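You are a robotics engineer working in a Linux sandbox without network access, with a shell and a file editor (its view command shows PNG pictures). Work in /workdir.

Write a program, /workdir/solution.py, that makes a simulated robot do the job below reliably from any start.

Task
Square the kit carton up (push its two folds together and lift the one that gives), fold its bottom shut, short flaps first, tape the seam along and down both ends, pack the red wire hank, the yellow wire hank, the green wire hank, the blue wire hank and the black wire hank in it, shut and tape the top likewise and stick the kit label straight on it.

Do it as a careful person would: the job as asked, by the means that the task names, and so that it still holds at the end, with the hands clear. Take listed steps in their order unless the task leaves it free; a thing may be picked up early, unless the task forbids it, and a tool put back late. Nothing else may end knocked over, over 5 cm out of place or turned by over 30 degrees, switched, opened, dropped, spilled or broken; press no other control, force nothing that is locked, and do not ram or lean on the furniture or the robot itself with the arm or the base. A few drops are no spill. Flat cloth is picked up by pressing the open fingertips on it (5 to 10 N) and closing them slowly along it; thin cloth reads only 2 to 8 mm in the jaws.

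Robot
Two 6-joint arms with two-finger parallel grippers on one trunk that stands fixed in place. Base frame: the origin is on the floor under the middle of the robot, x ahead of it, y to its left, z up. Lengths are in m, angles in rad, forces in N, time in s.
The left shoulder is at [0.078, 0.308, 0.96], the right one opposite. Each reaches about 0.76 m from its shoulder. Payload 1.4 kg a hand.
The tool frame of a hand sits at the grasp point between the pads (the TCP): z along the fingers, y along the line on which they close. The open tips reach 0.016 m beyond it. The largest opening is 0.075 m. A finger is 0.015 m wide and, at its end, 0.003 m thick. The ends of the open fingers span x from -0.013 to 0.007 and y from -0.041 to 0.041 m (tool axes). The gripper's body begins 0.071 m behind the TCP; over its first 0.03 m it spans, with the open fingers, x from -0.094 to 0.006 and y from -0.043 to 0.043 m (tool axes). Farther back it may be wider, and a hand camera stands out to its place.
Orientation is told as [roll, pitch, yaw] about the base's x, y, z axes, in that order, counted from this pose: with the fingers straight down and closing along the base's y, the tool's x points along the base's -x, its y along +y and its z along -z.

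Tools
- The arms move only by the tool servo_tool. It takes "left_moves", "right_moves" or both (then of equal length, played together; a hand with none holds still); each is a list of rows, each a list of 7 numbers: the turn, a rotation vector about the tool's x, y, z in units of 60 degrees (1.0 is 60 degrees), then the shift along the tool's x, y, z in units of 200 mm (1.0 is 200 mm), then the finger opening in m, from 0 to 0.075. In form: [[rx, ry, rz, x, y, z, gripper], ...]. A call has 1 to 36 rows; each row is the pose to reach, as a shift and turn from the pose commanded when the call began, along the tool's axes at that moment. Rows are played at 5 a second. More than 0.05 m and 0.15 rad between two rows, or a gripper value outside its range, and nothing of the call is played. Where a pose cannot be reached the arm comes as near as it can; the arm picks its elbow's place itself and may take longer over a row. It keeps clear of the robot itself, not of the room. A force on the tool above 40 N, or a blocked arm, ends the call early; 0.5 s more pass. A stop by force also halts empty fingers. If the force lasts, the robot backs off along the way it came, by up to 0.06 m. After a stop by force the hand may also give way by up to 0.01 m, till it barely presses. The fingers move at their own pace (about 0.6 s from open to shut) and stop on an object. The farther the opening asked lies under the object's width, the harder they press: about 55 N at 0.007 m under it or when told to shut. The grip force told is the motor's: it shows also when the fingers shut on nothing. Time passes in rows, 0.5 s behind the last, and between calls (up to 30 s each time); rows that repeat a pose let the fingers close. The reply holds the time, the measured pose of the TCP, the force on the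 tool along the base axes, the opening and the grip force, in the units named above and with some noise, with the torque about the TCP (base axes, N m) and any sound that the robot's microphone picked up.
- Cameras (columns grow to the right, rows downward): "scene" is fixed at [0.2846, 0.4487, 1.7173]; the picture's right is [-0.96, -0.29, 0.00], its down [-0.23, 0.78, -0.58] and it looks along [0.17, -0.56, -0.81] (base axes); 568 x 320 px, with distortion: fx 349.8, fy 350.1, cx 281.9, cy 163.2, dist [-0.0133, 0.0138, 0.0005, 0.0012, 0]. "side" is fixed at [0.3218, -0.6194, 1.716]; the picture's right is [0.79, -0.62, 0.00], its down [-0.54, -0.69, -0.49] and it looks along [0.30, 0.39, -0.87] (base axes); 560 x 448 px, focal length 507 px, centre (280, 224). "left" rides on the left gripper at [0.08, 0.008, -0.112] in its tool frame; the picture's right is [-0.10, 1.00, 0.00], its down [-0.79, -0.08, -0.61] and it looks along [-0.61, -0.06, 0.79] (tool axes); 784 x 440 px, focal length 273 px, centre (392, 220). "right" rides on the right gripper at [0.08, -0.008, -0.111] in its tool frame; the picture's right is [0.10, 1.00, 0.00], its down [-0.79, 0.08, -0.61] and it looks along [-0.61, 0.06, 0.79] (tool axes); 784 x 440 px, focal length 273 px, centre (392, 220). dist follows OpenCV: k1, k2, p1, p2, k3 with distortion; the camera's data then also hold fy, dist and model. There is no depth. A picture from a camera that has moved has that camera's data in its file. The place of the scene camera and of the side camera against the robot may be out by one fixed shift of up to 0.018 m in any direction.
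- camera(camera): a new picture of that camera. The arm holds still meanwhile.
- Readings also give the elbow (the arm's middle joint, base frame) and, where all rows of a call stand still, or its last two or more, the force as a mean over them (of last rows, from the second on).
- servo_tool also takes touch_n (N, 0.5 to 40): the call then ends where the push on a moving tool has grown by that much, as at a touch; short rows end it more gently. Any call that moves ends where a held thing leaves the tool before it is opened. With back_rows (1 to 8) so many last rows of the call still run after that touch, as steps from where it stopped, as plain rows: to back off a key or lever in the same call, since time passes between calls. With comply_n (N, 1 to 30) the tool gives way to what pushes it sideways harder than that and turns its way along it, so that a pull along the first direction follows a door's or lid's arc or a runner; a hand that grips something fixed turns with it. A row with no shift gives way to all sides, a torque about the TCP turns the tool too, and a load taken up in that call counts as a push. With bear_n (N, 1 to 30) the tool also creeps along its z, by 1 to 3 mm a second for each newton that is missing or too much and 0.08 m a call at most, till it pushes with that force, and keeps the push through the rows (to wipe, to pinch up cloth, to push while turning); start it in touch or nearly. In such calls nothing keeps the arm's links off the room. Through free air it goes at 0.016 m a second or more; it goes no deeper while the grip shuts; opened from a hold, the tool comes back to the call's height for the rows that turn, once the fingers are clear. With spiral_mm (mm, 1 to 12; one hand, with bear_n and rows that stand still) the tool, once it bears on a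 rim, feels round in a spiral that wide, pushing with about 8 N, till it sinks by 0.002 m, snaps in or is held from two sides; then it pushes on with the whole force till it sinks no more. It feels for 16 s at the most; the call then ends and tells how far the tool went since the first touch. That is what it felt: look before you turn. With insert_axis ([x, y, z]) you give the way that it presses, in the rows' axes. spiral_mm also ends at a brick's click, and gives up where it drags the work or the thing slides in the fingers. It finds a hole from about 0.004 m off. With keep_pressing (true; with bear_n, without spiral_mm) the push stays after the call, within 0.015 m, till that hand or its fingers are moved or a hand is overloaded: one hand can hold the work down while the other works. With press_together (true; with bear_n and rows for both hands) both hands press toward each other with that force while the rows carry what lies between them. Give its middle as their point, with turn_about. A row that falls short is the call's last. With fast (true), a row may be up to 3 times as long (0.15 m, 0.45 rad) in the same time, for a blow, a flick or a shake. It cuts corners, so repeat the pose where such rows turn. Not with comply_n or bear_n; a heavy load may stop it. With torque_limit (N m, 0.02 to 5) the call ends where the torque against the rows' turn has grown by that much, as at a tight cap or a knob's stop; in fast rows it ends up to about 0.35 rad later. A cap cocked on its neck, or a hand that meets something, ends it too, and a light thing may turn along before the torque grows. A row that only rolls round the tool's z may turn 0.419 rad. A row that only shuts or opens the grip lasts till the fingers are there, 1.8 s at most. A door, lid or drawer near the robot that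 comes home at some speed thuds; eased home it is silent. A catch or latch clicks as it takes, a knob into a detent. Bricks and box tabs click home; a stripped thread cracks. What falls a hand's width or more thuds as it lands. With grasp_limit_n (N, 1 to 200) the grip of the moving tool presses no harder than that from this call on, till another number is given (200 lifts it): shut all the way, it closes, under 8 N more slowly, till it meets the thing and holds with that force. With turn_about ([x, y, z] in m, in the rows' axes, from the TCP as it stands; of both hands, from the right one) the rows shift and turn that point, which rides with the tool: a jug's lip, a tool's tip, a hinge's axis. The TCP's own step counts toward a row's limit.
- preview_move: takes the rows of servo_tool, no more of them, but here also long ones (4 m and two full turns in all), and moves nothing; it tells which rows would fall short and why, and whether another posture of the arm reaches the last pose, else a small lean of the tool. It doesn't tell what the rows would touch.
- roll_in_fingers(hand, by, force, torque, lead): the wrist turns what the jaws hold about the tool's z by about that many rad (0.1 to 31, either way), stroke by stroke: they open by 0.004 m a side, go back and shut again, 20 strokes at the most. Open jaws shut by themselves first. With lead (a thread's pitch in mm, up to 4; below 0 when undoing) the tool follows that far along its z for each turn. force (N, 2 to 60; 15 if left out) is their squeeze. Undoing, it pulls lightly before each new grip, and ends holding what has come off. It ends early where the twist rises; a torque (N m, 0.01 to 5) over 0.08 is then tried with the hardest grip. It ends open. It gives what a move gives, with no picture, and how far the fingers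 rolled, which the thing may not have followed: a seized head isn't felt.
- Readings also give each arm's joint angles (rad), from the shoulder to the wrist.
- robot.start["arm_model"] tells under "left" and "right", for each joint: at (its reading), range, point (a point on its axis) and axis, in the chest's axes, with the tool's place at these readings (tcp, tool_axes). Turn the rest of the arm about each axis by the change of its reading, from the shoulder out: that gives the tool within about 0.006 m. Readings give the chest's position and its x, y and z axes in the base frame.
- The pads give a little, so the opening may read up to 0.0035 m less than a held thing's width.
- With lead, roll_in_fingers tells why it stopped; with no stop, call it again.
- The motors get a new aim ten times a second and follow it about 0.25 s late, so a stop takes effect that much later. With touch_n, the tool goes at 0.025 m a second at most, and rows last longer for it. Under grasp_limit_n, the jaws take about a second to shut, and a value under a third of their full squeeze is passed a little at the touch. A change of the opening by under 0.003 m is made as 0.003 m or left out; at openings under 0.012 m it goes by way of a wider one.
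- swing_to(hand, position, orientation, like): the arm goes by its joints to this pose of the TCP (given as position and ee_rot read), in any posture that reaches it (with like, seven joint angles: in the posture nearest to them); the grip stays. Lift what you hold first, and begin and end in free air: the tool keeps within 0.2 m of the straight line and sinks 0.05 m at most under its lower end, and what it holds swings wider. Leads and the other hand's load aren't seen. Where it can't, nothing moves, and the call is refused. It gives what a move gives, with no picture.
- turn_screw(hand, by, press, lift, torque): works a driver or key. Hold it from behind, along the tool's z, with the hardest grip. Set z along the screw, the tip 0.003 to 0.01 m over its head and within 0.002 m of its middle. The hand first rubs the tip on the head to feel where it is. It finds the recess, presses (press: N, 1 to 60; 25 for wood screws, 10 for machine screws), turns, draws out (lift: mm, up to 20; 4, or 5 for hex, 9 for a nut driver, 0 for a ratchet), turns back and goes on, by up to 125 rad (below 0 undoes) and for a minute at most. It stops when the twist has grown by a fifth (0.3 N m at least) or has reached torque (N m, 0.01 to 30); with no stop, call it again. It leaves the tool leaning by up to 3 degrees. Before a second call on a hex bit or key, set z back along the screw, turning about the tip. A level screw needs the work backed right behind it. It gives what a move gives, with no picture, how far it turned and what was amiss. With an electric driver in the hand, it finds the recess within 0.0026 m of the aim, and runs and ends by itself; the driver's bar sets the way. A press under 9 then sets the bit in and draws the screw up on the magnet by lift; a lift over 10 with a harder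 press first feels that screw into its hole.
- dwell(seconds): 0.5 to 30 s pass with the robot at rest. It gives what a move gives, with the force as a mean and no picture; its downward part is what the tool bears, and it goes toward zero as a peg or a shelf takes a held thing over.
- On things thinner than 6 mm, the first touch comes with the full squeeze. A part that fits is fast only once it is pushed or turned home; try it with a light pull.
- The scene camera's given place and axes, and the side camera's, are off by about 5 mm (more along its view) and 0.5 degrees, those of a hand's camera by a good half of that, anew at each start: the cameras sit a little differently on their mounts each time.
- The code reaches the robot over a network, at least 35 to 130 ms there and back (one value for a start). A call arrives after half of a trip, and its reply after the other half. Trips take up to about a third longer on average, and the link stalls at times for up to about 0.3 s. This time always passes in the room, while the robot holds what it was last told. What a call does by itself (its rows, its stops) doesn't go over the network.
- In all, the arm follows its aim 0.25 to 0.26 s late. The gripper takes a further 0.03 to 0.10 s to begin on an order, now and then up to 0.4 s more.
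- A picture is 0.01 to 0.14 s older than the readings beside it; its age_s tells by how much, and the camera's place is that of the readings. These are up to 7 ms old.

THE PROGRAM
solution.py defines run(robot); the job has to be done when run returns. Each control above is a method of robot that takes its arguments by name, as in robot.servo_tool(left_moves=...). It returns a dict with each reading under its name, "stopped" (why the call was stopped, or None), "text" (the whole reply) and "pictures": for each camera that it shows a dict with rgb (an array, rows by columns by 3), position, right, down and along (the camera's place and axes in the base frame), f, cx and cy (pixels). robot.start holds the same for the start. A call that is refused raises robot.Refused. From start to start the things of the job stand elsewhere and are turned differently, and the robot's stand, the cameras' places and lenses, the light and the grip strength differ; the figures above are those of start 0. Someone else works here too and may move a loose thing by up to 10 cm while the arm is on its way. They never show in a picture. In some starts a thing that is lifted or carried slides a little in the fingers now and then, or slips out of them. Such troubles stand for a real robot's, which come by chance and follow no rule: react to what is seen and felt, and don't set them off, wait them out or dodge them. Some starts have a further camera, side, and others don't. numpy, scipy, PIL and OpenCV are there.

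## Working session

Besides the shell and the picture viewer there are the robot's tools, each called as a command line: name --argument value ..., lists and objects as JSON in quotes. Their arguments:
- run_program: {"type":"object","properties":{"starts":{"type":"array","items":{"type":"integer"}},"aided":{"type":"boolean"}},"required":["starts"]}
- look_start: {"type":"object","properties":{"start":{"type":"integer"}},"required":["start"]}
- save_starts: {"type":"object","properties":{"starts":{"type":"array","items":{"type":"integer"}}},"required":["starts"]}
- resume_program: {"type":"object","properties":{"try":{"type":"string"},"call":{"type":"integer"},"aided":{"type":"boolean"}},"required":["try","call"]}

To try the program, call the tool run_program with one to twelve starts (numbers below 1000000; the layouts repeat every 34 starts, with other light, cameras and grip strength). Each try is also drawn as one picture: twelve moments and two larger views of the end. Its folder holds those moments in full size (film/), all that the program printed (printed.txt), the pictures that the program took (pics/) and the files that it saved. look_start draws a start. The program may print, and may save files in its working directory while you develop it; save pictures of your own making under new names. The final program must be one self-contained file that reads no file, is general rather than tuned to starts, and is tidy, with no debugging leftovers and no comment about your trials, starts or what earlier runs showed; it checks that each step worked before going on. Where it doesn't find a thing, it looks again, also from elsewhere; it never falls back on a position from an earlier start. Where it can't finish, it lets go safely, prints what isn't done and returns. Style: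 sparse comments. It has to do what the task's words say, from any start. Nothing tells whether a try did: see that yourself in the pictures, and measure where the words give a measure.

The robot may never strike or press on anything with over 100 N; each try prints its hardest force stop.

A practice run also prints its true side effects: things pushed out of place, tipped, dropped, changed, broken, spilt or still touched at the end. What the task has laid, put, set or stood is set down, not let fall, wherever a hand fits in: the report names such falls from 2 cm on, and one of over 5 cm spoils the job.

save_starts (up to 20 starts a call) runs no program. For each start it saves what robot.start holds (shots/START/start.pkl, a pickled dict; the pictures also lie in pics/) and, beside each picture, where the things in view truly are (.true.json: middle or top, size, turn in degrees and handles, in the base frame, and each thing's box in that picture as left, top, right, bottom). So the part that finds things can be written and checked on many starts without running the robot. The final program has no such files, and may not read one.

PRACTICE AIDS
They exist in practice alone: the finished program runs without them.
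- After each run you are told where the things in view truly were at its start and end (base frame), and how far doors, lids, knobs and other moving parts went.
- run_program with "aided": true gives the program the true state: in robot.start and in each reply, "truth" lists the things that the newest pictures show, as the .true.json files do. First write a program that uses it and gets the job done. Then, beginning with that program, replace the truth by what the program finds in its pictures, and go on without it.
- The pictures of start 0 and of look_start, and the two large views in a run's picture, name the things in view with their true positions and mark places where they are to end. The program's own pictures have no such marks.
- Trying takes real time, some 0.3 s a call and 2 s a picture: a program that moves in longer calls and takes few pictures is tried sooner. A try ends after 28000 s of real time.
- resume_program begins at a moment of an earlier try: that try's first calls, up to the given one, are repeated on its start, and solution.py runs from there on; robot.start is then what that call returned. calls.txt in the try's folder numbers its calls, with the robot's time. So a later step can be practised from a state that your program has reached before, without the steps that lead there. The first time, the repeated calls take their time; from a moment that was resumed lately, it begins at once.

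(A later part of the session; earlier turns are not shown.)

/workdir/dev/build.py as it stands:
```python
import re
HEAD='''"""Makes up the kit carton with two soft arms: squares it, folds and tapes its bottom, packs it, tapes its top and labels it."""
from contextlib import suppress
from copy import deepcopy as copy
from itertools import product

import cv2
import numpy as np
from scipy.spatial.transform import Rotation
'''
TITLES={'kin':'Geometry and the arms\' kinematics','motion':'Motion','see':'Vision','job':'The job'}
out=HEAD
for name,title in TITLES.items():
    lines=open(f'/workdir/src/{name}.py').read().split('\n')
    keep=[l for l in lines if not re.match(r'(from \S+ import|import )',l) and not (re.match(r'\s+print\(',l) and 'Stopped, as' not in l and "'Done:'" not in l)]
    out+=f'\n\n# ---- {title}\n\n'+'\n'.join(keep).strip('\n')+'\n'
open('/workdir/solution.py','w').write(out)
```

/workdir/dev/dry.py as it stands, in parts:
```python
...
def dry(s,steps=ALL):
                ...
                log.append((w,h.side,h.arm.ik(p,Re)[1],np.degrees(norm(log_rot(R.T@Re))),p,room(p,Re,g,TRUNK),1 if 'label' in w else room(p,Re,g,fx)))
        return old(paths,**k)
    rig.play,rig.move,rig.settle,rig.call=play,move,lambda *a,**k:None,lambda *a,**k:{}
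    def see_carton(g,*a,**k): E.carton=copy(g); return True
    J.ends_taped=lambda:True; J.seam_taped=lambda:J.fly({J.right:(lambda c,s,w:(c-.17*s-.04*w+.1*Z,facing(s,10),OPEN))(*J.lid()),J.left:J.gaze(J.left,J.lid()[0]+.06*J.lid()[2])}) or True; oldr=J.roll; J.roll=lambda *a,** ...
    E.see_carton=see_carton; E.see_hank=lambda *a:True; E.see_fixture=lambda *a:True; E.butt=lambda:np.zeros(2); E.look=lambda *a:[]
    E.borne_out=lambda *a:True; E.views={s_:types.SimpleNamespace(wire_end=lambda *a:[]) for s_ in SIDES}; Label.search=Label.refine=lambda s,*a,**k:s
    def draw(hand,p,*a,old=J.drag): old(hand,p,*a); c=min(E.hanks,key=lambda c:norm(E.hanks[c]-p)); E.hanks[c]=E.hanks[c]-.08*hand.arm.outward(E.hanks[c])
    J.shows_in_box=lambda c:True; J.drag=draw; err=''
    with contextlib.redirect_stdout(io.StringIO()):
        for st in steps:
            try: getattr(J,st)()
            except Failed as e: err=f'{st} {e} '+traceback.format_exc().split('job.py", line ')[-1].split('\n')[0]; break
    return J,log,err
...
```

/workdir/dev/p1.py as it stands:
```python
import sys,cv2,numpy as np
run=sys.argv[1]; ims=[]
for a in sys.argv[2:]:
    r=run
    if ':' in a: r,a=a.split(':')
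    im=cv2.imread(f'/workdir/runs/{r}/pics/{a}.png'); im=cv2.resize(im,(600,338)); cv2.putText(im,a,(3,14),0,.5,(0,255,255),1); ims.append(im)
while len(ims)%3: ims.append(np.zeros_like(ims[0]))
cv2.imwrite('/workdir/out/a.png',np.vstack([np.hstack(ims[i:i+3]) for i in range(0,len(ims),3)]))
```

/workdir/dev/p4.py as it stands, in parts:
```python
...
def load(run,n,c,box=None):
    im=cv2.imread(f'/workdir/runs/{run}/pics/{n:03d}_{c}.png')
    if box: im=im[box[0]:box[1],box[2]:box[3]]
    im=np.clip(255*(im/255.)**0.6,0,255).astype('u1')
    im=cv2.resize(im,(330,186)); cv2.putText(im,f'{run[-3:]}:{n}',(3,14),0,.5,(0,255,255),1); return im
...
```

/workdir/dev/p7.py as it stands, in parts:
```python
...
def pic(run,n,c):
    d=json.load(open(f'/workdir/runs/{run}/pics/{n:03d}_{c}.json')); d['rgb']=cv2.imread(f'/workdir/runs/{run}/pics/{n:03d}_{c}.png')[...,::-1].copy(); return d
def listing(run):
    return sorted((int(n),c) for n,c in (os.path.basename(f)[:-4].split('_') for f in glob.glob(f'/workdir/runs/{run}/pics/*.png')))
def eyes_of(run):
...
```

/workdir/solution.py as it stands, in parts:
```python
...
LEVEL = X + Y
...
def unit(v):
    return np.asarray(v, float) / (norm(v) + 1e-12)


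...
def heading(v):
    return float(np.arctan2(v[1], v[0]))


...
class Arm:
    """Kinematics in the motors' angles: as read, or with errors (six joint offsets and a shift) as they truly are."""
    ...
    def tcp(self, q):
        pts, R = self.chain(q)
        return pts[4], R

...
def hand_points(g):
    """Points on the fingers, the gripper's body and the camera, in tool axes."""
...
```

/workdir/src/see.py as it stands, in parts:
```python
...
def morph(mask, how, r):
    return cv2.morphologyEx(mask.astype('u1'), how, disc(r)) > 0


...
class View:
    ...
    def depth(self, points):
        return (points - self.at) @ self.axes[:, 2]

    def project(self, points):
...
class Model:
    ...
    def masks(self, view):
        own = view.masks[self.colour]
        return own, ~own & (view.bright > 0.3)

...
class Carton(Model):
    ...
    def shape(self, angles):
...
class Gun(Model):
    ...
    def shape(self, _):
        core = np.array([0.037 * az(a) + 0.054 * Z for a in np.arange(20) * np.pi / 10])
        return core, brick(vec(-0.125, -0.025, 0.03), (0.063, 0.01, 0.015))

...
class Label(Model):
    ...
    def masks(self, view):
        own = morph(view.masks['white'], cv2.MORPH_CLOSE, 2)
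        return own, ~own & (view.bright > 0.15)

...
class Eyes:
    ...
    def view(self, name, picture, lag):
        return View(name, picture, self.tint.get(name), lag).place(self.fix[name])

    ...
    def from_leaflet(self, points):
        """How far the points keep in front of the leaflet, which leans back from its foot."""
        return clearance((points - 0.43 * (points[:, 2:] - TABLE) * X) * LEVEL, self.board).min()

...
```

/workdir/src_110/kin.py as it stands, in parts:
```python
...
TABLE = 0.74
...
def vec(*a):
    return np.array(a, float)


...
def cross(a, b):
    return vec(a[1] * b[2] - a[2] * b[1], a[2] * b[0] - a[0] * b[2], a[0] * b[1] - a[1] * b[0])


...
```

View /workdir/out/a.png

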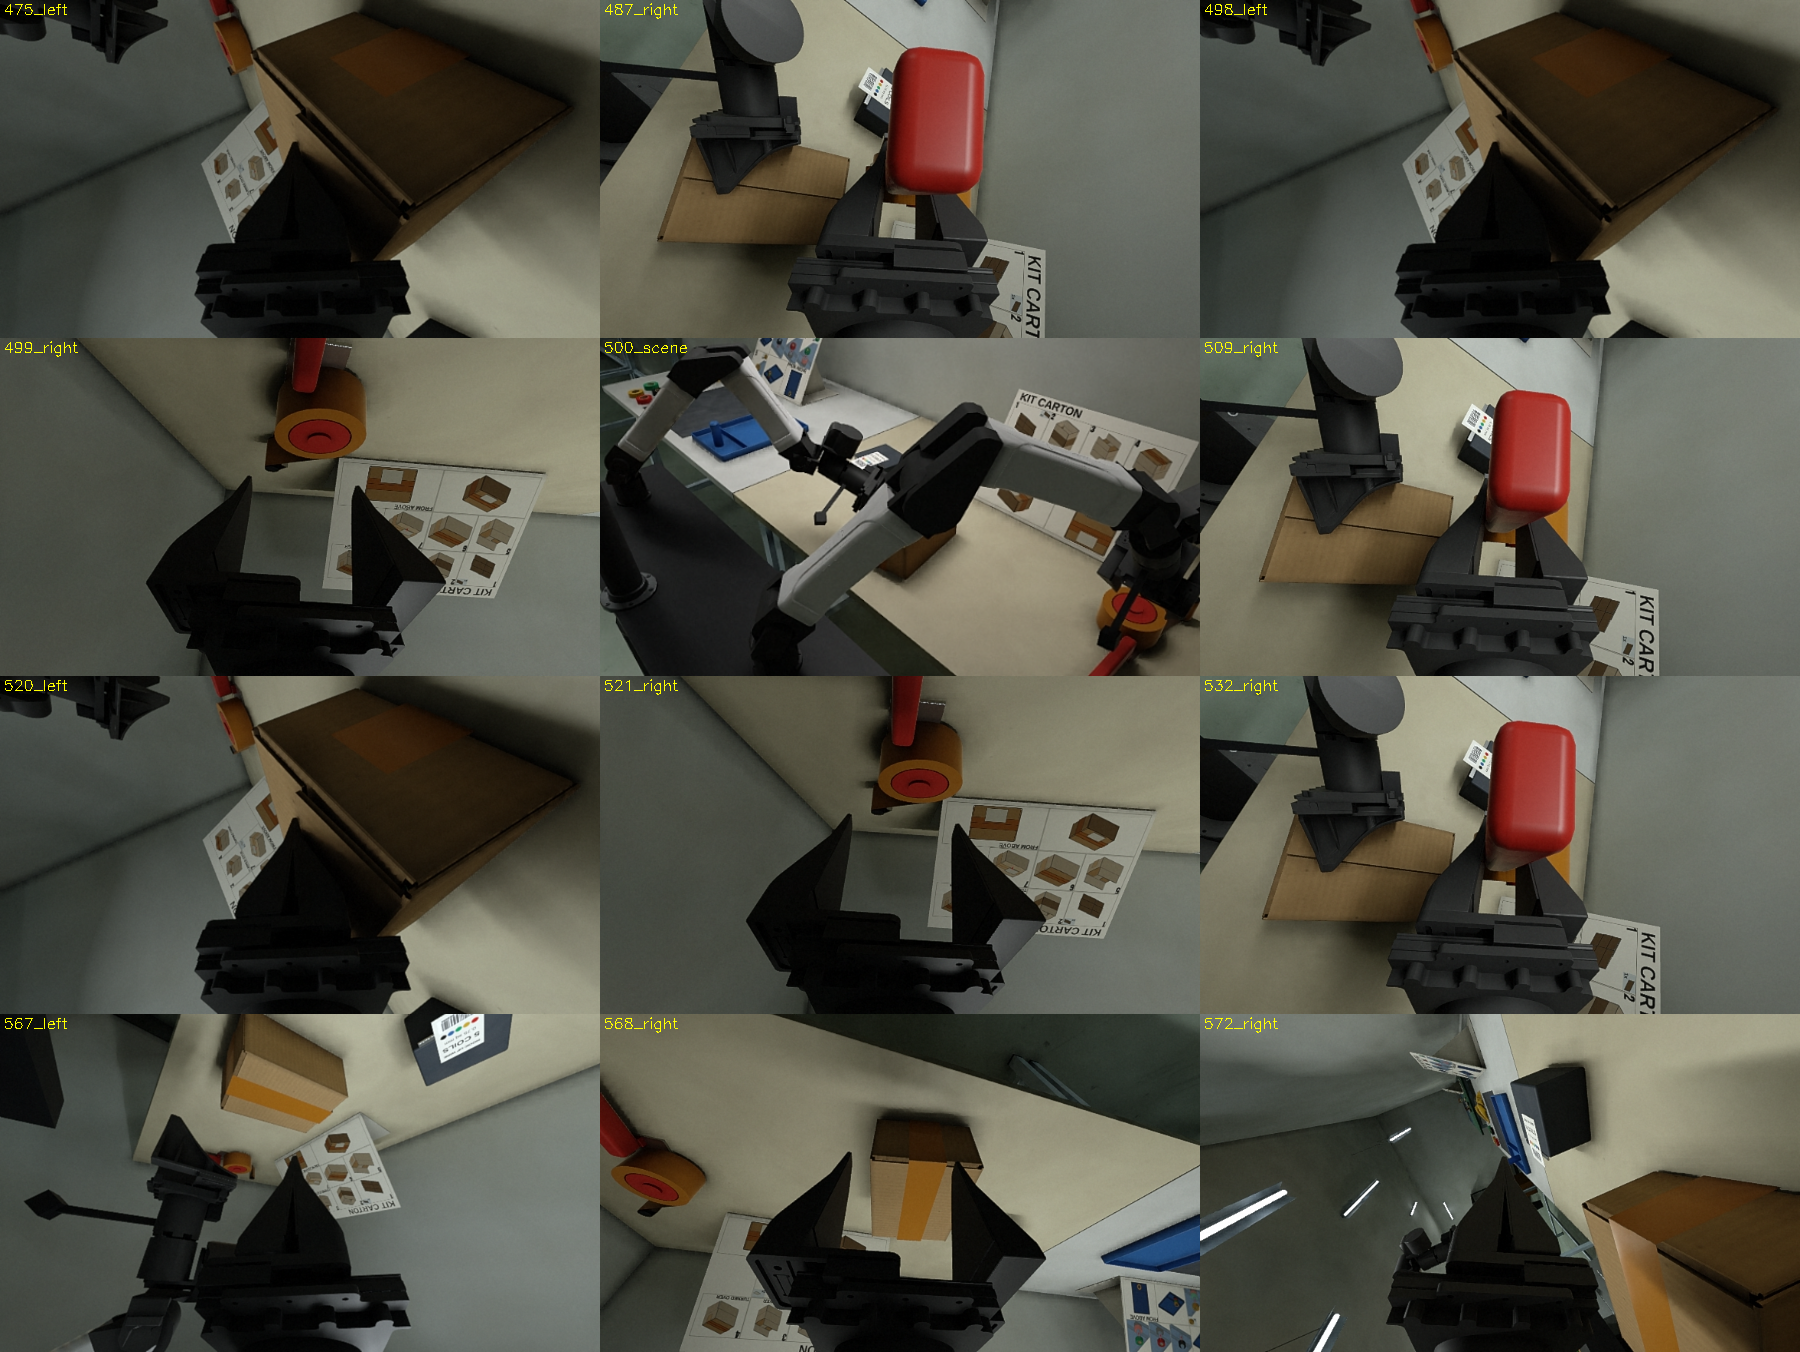

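```bash
cd /workdir; sed -n "$(grep -n 'def gun_grip\|def gun_pose' src/job.py | head -1 | cut -d: -f1),$(grep -n 'def tape_far_half' src/job.py | cut -d: -f1)p" src/job.py | cut -c1-200; grep -n "def butt" -A22 src/see.py | cut -c1-200
```

```text
    def gun_pose(self, gun, up=0.0):
        return gun.origin + gun.axes @ GRIP + up * Z, gun.axes @ on_handle()

    def has_gun(self):
        return 0.016 < self.right.opening < 0.028

    def lift_gun(self):
        """Grip it by its handle and lift it; gives the hand's lean on it and where its butt showed."""
        rig, eyes, R = self.rig, self.eyes, self.right
        for attempt in range(8):
            gun = eyes.gun
            rig.travel({R: [(*self.gun_pose(gun, 0.13), OPEN)]})
            rig.settle(R)
            if not eyes.see_fixture('gun', eyes.find_gun):
                rig.travel({R: [self.gaze(R, gun.origin + 0.05 * (attempt % 3 - 1) * Y, 0.33)]})
                eyes.see_fixture('gun', eyes.find_gun)
                continue
            print('gun moved', eyes.gun.state - gun.state)
            if gun.gap(eyes.gun) > 0.02:
                continue
            p, rot = self.gun_pose(eyes.gun, 0.2)
            if R.arm.ik(p, R.arm.eased(p, rot))[1] < -0.02:
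                self.drag(R, at_height(eyes.gun.origin, TABLE + 0.054), 9, eyes.carton.blocks(), SAFE)
                eyes.see_fixture('gun', eyes.find_gun)
                self.gun_astray = True
                continue
            if not self.gun_rest or not self.gun_astray and self.gun_rest.gap(eyes.gun) > 0.035:
                self.gun_rest = eyes.gun
            rig.go(R, *self.gun_pose(eyes.gun, 0.06))
            rig.settle(R)
            rig.go(R, *self.gun_pose(eyes.gun), step=0.015)
            rig.go(R, g=0, hold=3)
            if not self.has_gun():
                rig.go(R, g=OPEN, hold=3)
                rig.go(R, R.p + 0.1 * Z)
                continue
            butt = eyes.butt()
            ahead, _, up = (R.pos - eyes.gun.origin) @ eyes.gun.axes
            grip, lean = vec(ahead, GRIP[1], up + 0.0035), np.degrees(np.arcsin(R.rot[:, 2] @ eyes.gun.axes[:, 0]))
            # jaws that come down askew turn the gun part of the way toward their own lean
            lean -= 0.4 * short_of(3, np.degrees(np.arcsin(abs(R.rot[2, 1]))))
            self.to_roller = ROLLER - grip
            R.weight = 4.5, on_handle(lean).T @ (vec(-0.005, -0.01, 0.026) - grip)
            rig.go(R, R.p + 0.2 * Z)
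            if self.has_gun():
                return lean, butt
            self.put_gun_back()
        raise Failed('the tape gun cannot be gripped')

    def take_gun(self):
        """Bring the gun over the box; lay it back and grip anew if it slides in the fingers."""
        for _ in range(6):
            lean, butt = self.lift_gun()
            self.gun_hand = on_handle(lean)
            self.rig.travel({self.right: [self.roller_pose(0.13, 0.02, 28)]})
            slid = self.eyes.butt() - butt
            print('slid', slid, lean)
            if self.has_gun() and np.less(np.abs(slid), (32, 18)).all():
                self.gun_hand = on_handle(lean + slid[0] / 8)
                return
            self.put_gun_back()
        raise Failed('the tape gun does not stay in the fingers')

    def put_gun_back(self):
        rig, R = self.rig, self.right
        p, rot = self.gun_pose(self.gun_rest)
        rig.travel({R: [(p + 0.24 * Z, rot, None), (p + 0.12 * Z, rot, None)]})
        if self.has_gun():
            rig.go(R, p + 0.02 * Z)
            rig.settle(R)
            rig.go(R, p - 0.002 * Z, step=0.005)
        R.weight, self.gun_astray = None, not self.has_gun()
        if not self.gun_astray:
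            rig.go(R, p, hold=2)
            rig.go(R, g=0.06, hold=3)
        rig.go(R, p + 0.12 * Z, g=0.06)

    def roller_pose(self, along, up, tilt, down=0, ahead=0, aside=0.0):
        """Waypoint with the gun's roller on the seam, pressing down and ahead with these forces."""
        c, s, w = self.lid()
        e1, e2 = leaning(s, tilt), leaning(s, tilt + 90)
        G, force = np.column_stack([e1, e2, cross(e1, e2)]), ahead * s - down * Z
        lever = G @ self.to_roller
        return c + along * s + (aside + self.trim - roller_drift(along)) * w + (0.012 + up) * Z - lever, G @ self.gun_hand, None, np.r_[force, cross(lever, force)]

    def roller(self):
        """Where the roller is, in the terms of roller_pose: along, aside and up."""
        c, s, w = self.lid()
        p = np.array([s, w, Z]) @ (self.right.pos + self.right.rot @ self.gun_hand.T @ self.to_roller - c)
        return p + vec(0, roller_drift(p[0]), -0.012)

    def roll(self, *poses, **options):
        """Move the roller through these poses and steer it back toward the seam; gives what was heard."""
        self.rig.heard = ''
        self.rig.move({self.right: [self.roller_pose(*pose) for pose in poses]}, **{'step': 0.008, **options})
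        print('roller', self.roller())
        self.trim = np.clip(self.trim - 0.5 * self.roller()[1], -0.012, 0.012)
        return self.rig.heard

    def tape_far_half(self, push):
599:    def butt(self):
600-        """Where the gripped handle's end shows in the right hand's picture: its top row and middle column."""
601-        rows, columns = np.nonzero(morph(self.look('right')[0].masks['red'], cv2.MORPH_OPEN, 8))
602-        return vec(np.percentile(rows, 1), np.median(columns)) if len(rows) else np.zeros(2)
603-
604-    def see_hank(self, colour, cameras):
605-        beside = self.carton.parts(self.carton.state) + [self.label.feeder()]
606-        found = [p for view in self.look(*cameras) for uv, p in view.hanks(colour, beside)
607-                 if self.front < p[0] < 0.8 and -0.65 < p[1] < self.side and clearance(p, self.board) > 0]
608-        if found:
609-            self.hanks[colour] = min(found, key=lambda p: norm(p - self.hanks.get(colour, found[0])))
610-        return bool(found)
611-
612-    def survey(self, shots):
613-        """Calibrate cameras and arms on the things that lie about, and map the table. True if the views agree."""
614-        self.fix = {name: np.zeros(15 if name in SIDES else 6) for name in [*SIDES, *self.fixed]}
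615-        self.tint, self.hanks = {}, {}
616-        tints = [(shot[0], self.view(*shot).tint) for shot in shots]
617-        self.tint = {name: np.median([t for n, t in tints if n == name], 0) for name in self.fix}
618-        views = [self.view(*shot) for shot in shots]
619-        self.adjust(views, self.sight_hanks(views, 0.05), [], 16)
620-        sightings = self.sight_hanks(views, 0.02)
621-        self.carton = self.find_flat(views)
```

```bash
cd /workdir; cat > dev/p8.py <<'E'
from p7 import *
for run in sys.argv[1:]:
    E=eyes_of(run); L=[(n,c) for n,c in listing(run) if n]; nums=dict(L); out=[]
    lone=[n for n,c in L if c=='right' and nums.get(n-1)!='left']
    for a,b in zip(lone,lone[1:]):
        if b-a<=4:
            r=[]
            for n in (a,b):
                rows,cols=np.nonzero(morph(E.view('right',pic(run,n,'right'),0).masks['red'],cv2.MORPH_OPEN,8)); r.append(vec(np.percentile(rows,1),np.median(cols)))
            out.append(f'{a} {r[0].round()} {(r[1]-r[0]).round()}')
    print(run[-3:],' | '.join(out))
E
cd dev; python p8.py $(cd ../runs; ls -d 110_start*); python p1.py 110_start121 484_right 487_right 506_right 509_right 529_right 532_right
```

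```text
120 230 [ 28. 449.] [-1.  3.] | 484 [ 29. 445.] [-1.  2.]
121 226 [ 42. 437.] [1. 1.] | 484 [ 28. 442.] [ 38. -10.] | 506 [ 31. 434.] [41. -7.] | 529 [ 47. 429.] [16.  0.]
122 213 [ 51. 421.] [0. 3.] | 460 [ 56. 419.] [0. 3.]
123 170 [ 21. 426.] [2. 6.] | 422 [ 13. 431.] [-1.  3.]
124 227 [ 50. 410.] [0. 2.] | 483 [ 60. 414.] [0. 1.]
125 239 [ 24. 444.] [ 2. -1.] | 485 [ 15. 445.] [1. 1.]
126 233 [ 52. 432.] [ 1. -1.] | 486 [ 53. 432.] [ 1. -1.]
127 181 [ 27. 418.] [1. 4.] | 436 [ 31. 426.] [0. 1.]
128 201 [ 17. 446.] [ 2. -1.] | 469 [ 20. 446.] [ 2. -1.]
129 188 [ 20. 418.] [1. 3.] | 441 [  9. 428.] [-1.  2.]
130 209 [ 55. 434.] [ 3. -1.] | 464 [ 53. 433.] [1. 2.]
131 228 [ 40. 441.] [1. 2.] | 476 [ 23. 444.] [ 2. -1.]
```

View /workdir/out/a.png

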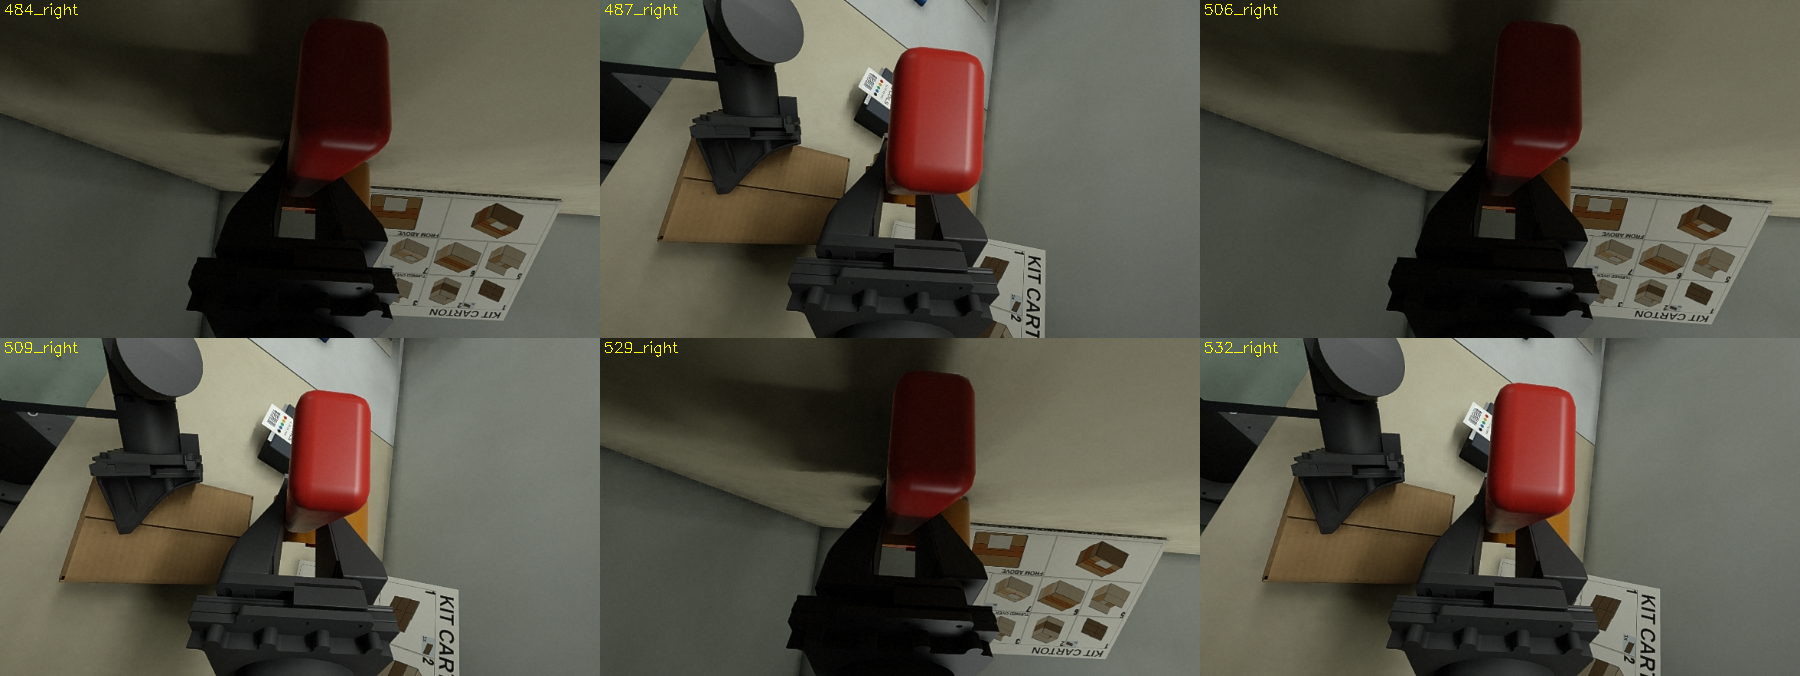

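```bash
cd /workdir; python dev/build.py && python -m pyflakes solution.py; diff dev/final_110.py solution.py; cd dev; sed -i 's/J.shows_in_box=lambda c:True;/J.shows_in_box=lambda c:True; J.held_by_tips=lambda *a:False;/' dry.py; (python dry.py 21 26 32 &  python dry.py 13 14 30; wait) | cut -c1-260
cat > p9.py <<'E'
from p7 import *
for run in sys.argv[1:]:
    E=eyes_of(run); arm=Arm('right'); out=[]
    L=[(n,c) for n,c in listing(run) if n]; nums=dict(L)
    for n,c in L:
        if c=='right' and nums.get(n-1)!='left':
            d=json.load(open(f'/workdir/runs/{run}/pics/{n:03d}_right.json'))
            if d['right'][2]<-0.9 and d['along'][1]>0.6:
                v=E.view('right',pic(run,n,'right'),0); p,R=Arm('right',E.fix['right'][6:]).tcp(v.q)
                k=E.from_leaflet(p+hand_points(0)@R.T); s=unit(R[:,0]*LEVEL)
                out.append(f'{n} room {k*1000:.0f}')
    print(run,out,(E.board[0][0]-.162*E.board[0][2]).round(3),np.degrees(heading(np.r_[E.board[0][2],0])).round())
E
python p9.py $(cd ../runs; ls -d 110_start*)
```

```text
899a900,903
>     def from_leaflet(self, points):
>         """How far the points keep in front of the leaflet, which leans back from its foot."""
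>         return clearance((points - 0.43 * (points[:, 2:] - TABLE) * X) * LEVEL, self.board).min()
> 
1190c1194
<             at, R = tip(at_height(p, TABLE + 0.005 + 0.00013 * abs(lean)) + 0.00025 * lean * toward, facing(toward, lean))[:2]
---
>             at, R = tip(at_height(p, TABLE + 0.005 + 0.00006 * abs(lean)) + 0.00018 * lean * toward, facing(toward, lean))[:2]
1224a1229,1236
>     def held_by_tips(self, hand, colour):
>         """True if a hank that was taken at a slant hangs too far out of the fingers."""
>         if hand.R[2, 2] < -np.cos(rad(20)):
>             return False
>         view = self.eyes.look(hand.side)[0]
>         outside = np.linspace((0.026, -0.012, 0.01), (0.026, 0.012, 0.01), 9)
>         return view.shows(colour, hand.pos + outside @ hand.rot.T).mean() > 0.3
> 
1258c1270
<                 if hand.opening > THINNEST:
---
>                 if hand.opening > THINNEST and (attempt > 2 or not self.held_by_tips(hand, colour)):
1260c1272
<                 rig.go(hand, p + 0.01 * Z)
---
>                 rig.go(hand, p + 0.008 * Z)
1816c1828,1830
<         rig.travel({L: [self.home(L)], R: [above, (c + 0.18 * s + 0.075 * Z, sidelong, 0)]}, hold=2)
---
>         beyond = c + 0.18 * s + 0.075 * Z
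>         beyond -= min(short_of(eyes.from_leaflet(beyond + hand_points(0) @ sidelong.T), 0.005), 0.04) * s
>         rig.travel({L: [self.home(L)], R: [above, (beyond, sidelong, 0)]}, hold=2)
21   Btape_near_half:806r=9 Btape_near_half:804r=9 [ 0.44 -0.08]
26   Fbreak_creases:431l=0 Fbreak_creases:436l=-5 Btape_near_half:806r=2 Btape_near_half:804r=5 [ 0.45 -0.12]
32   Btape_near_half:806r=9 Btape_near_half:804r=9 [ 0.49 -0.21]
13   Btape_near_half:806r=10 Btape_near_half:804r=9 [ 0.47 -0.14]
14   Btape_near_half:806r=10 Btape_near_half:804r=9 [ 0.47 -0.14]
30   Fsqueeze_open:388r=3 Fsqueeze_open:396r=3 Fsqueeze_open:406r=3 Fsqueeze_open:409r=3 Btape_near_half:806r=10 Btape_near_half:804r=9 [ 0.47 -0.14]
110_start120 ['275 room 190', '525 room 142'] [ 0.773 -0.169] -4.0
110_start121 ['271 room 120', '572 room 74'] [ 0.72 -0.17] 0.0
110_start122 ['256 room 163', '501 room 113'] [ 0.745 -0.17 ] 0.0
110_start123 ['216 room 12', '463 room -20'] [ 0.588 -0.167] -16.0
110_start124 ['270 room 239', '524 room 176'] [ 0.81 -0.17] 0.0
110_start125 ['283 room 79', '528 room 55'] [ 0.706 -0.167] -16.0
110_start126 ['276 room 200', '529 room 162'] [ 0.785 -0.17 ] 0.0
110_start127 ['226 room 205', '477 room 149'] [ 0.775 -0.173] 16.0
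110_start128 ['245 room 25', '511 room -27'] [ 0.559 -0.172] 8.0
110_start129 ['232 room 46', '483 room -5'] [ 0.62 -0.17] 0.0
110_start130 ['253 room 113', '506 room 55'] [ 0.69 -0.17] 0.0
110_start131 ['270 room 157', '518 room 111'] [ 0.766 -0.168] -12.0
python3.13: No module named pyflakes
```

```bash
cd /workdir/dev; cat > p10.py <<'E'
from p7 import *
ims=[]
for run in sys.argv[1:]:
    E=eyes_of(run); row=[]
    for c in ('side','scene'):
        n=[n for n,k in listing(run) if k==c][1]
        d=pic(run,n,c); v=E.view(c,d,0); im=d['rgb'][...,::-1].copy(); im=cv2.resize(im,None,fx=1.5,fy=1.5)
        ctr,_,al,_,_=E.board[0]; foot=np.r_[ctr-0.15*al,TABLE]; n_=np.r_[al,0]; t=cross(Z,n_)
        for h in (0,0.1,0.2,0.3):
            pts=v.project(np.array([foot+k*t+h*Z+0.43*h*n_ for k in (-.18,.18)]))*1.5
            cv2.line(im,tuple(pts[0].astype(int)),tuple(pts[1].astype(int)),(0,0,255),1)
        row.append(np.pad(im,((0,672-im.shape[0]),(0,0),(0,0))))
    ims.append(np.hstack(row))
cv2.imwrite('/workdir/out/a.png',np.vstack(ims))
E
python p10.py 110_start123 110_start128 110_start129
```

```text
(no output)
```

View /workdir/out/a.png

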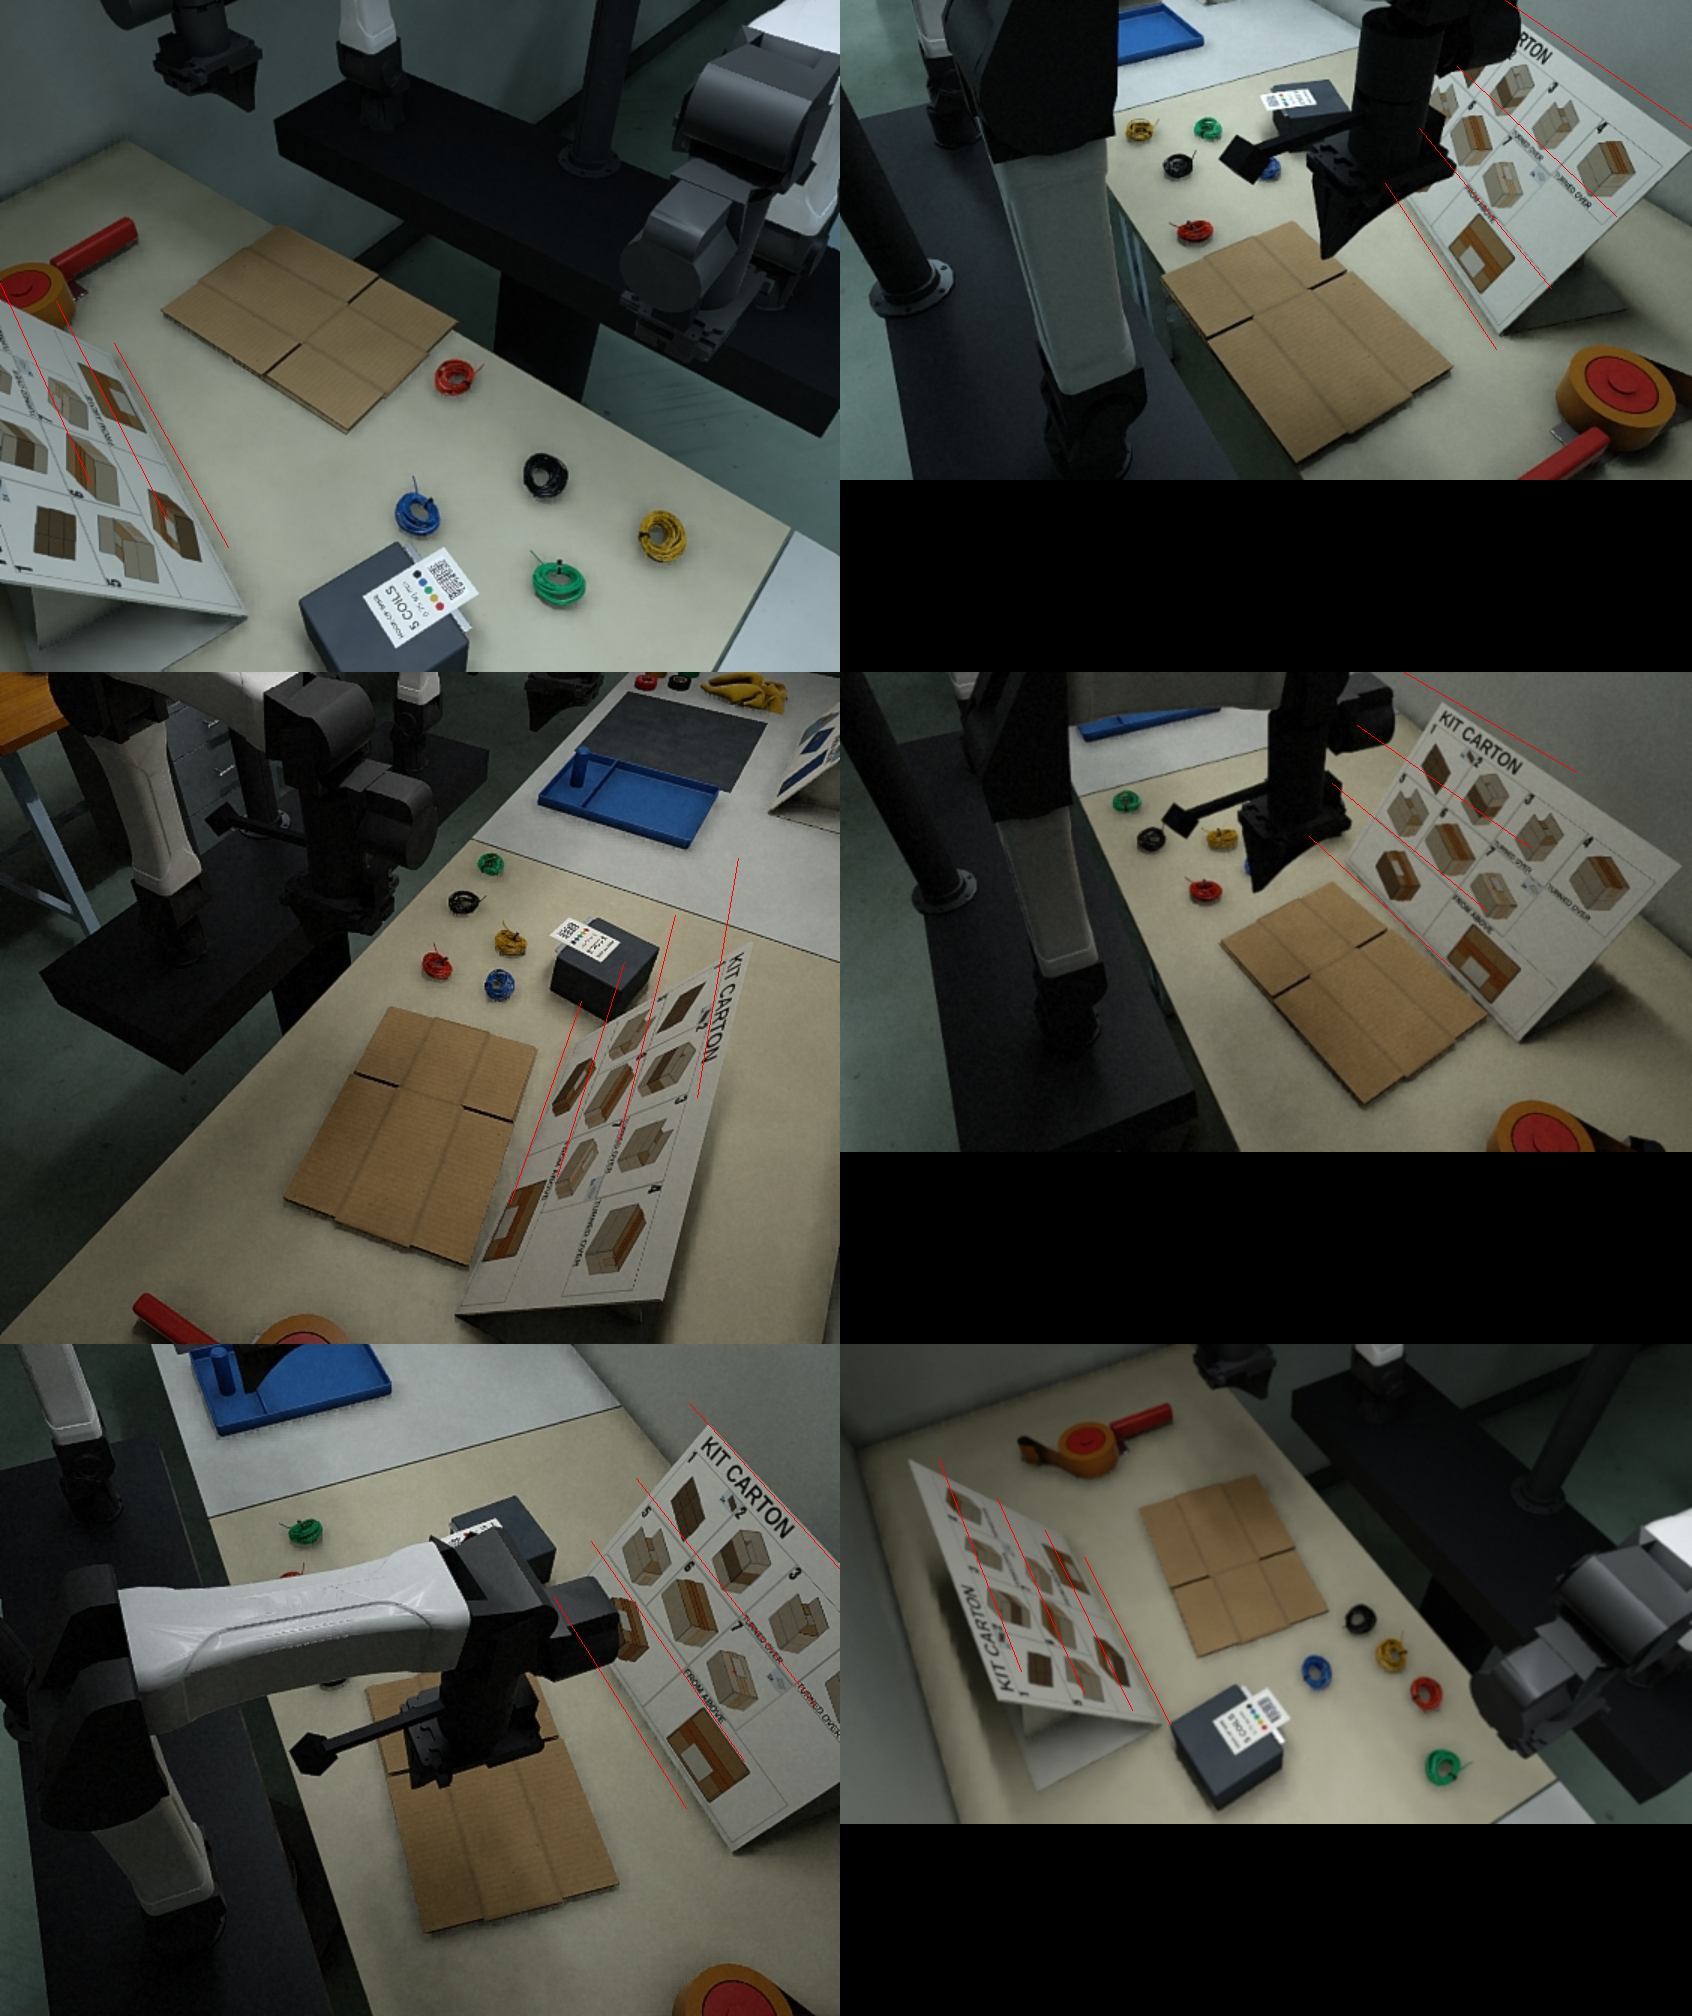

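```bash
cd /workdir/dev; python p1.py 110_start123 136_scene 141_scene 157_scene 164_scene 174_right 213_scene 214_side 222_scene 223_side 248_scene 510_scene 511_side; awk '$1>=150 && $1<=200' ../runs/110_start123/calls.txt | awk '{printf "%s:%s%s ",$1,$2,substr($4,1,2)}'
```

```text
150:214.7ca 151:217.4se 152:221.8se 153:221.9ca 154:223.8se 155:224.8se 156:225.8se 157:226.8se 158:229.4se 159:231.3se 160:234.4se 161:235.8se 162:238.4se 163:241.5se 164:242.7se 165:244.7se 166:247.2se 167:249.8se 168:252.4se 169:255.5se 170:256.5se 171:258.9se 172:260.4se 173:261.8se 174:264.0se 175:266.7se 176:269.5se 177:274.8se 178:276.4se 179:277.6se 180:279.4se 181:280.7se 182:283.1se 183:285.0se 184:289.2se 185:289.4ca 186:289.7ca 187:289.9ca 188:290.0ca 189:296.6se 190:296.7ca 191:303.6se 192:306.7se 193:306.8ca 194:307.0ca 195:307.1ca 196:307.2ca 197:309.1se 198:310.2se 199:312.4se 200:316.7se 
```

View /workdir/out/a.png

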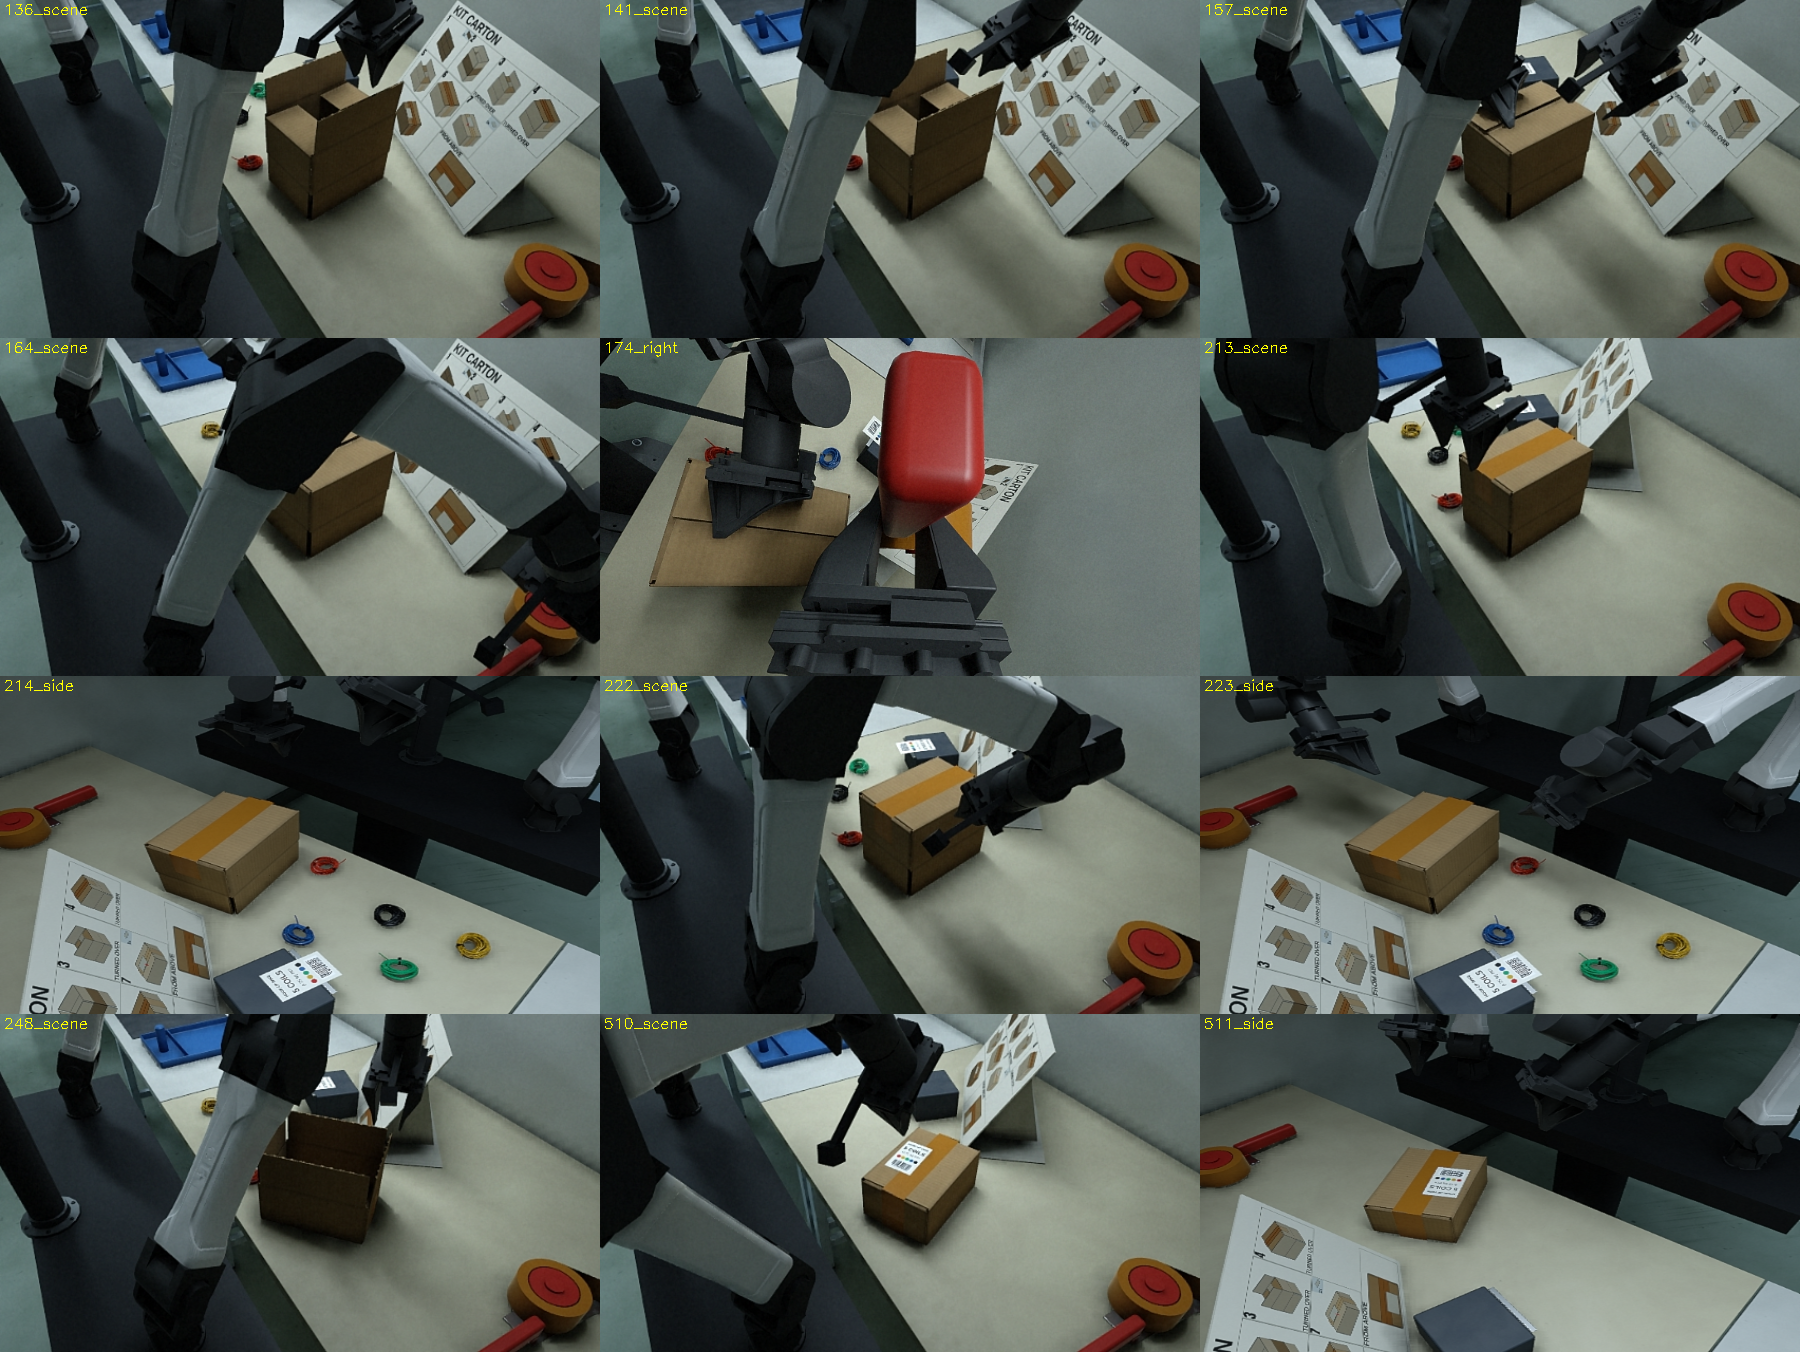

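```bash
cd /workdir/dev; cat > p11.py <<'E'
from p7 import *
run='110_start123'; E=eyes_of(run); ims=[]
for n,c in ((163,'right'),(170,'right'),(174,'right'),(212,'right')):
    d=pic(run,n,c); v=E.view(c,d,0); im=np.clip(255*(d['rgb'][...,::-1]/255.)**.7,0,255).astype('u1').copy()
    ctr,_,al,_,_=E.board[0]; foot=np.r_[ctr-0.14*al,TABLE]; n_=np.r_[al,0]; t=cross(Z,n_)
    P=np.array([foot+k*t+h*Z+0.48*h*n_ for k,h in ((-.17,0),(.26,0),(.26,.27),(-.17,.27))])
    if v.depth(P).min()>0: cv2.polylines(im,[v.project(P).astype('i4')],True,(0,0,255),1)
    ims.append(im); print(n,v.at.round(3))
cv2.imwrite('/workdir/out/a.png',np.vstack([np.hstack(ims[:2]),np.hstack(ims[2:])]))
E
python p11.py; ls ../runs | grep -E "start(21|55|89|123|26|60|94|128)$" | tr '\n' ' '
```

```text
163 [ 0.365 -0.507  0.928]
170 [ 0.362 -0.504  0.796]
174 [ 0.438 -0.093  1.239]
212 [ 0.172 -0.149  1.095]
089_start55 089_start60 090_start55 090_start60 091_start55 093_start55 100_start89 100_start94 103_start94 110_start123 110_start128 
```

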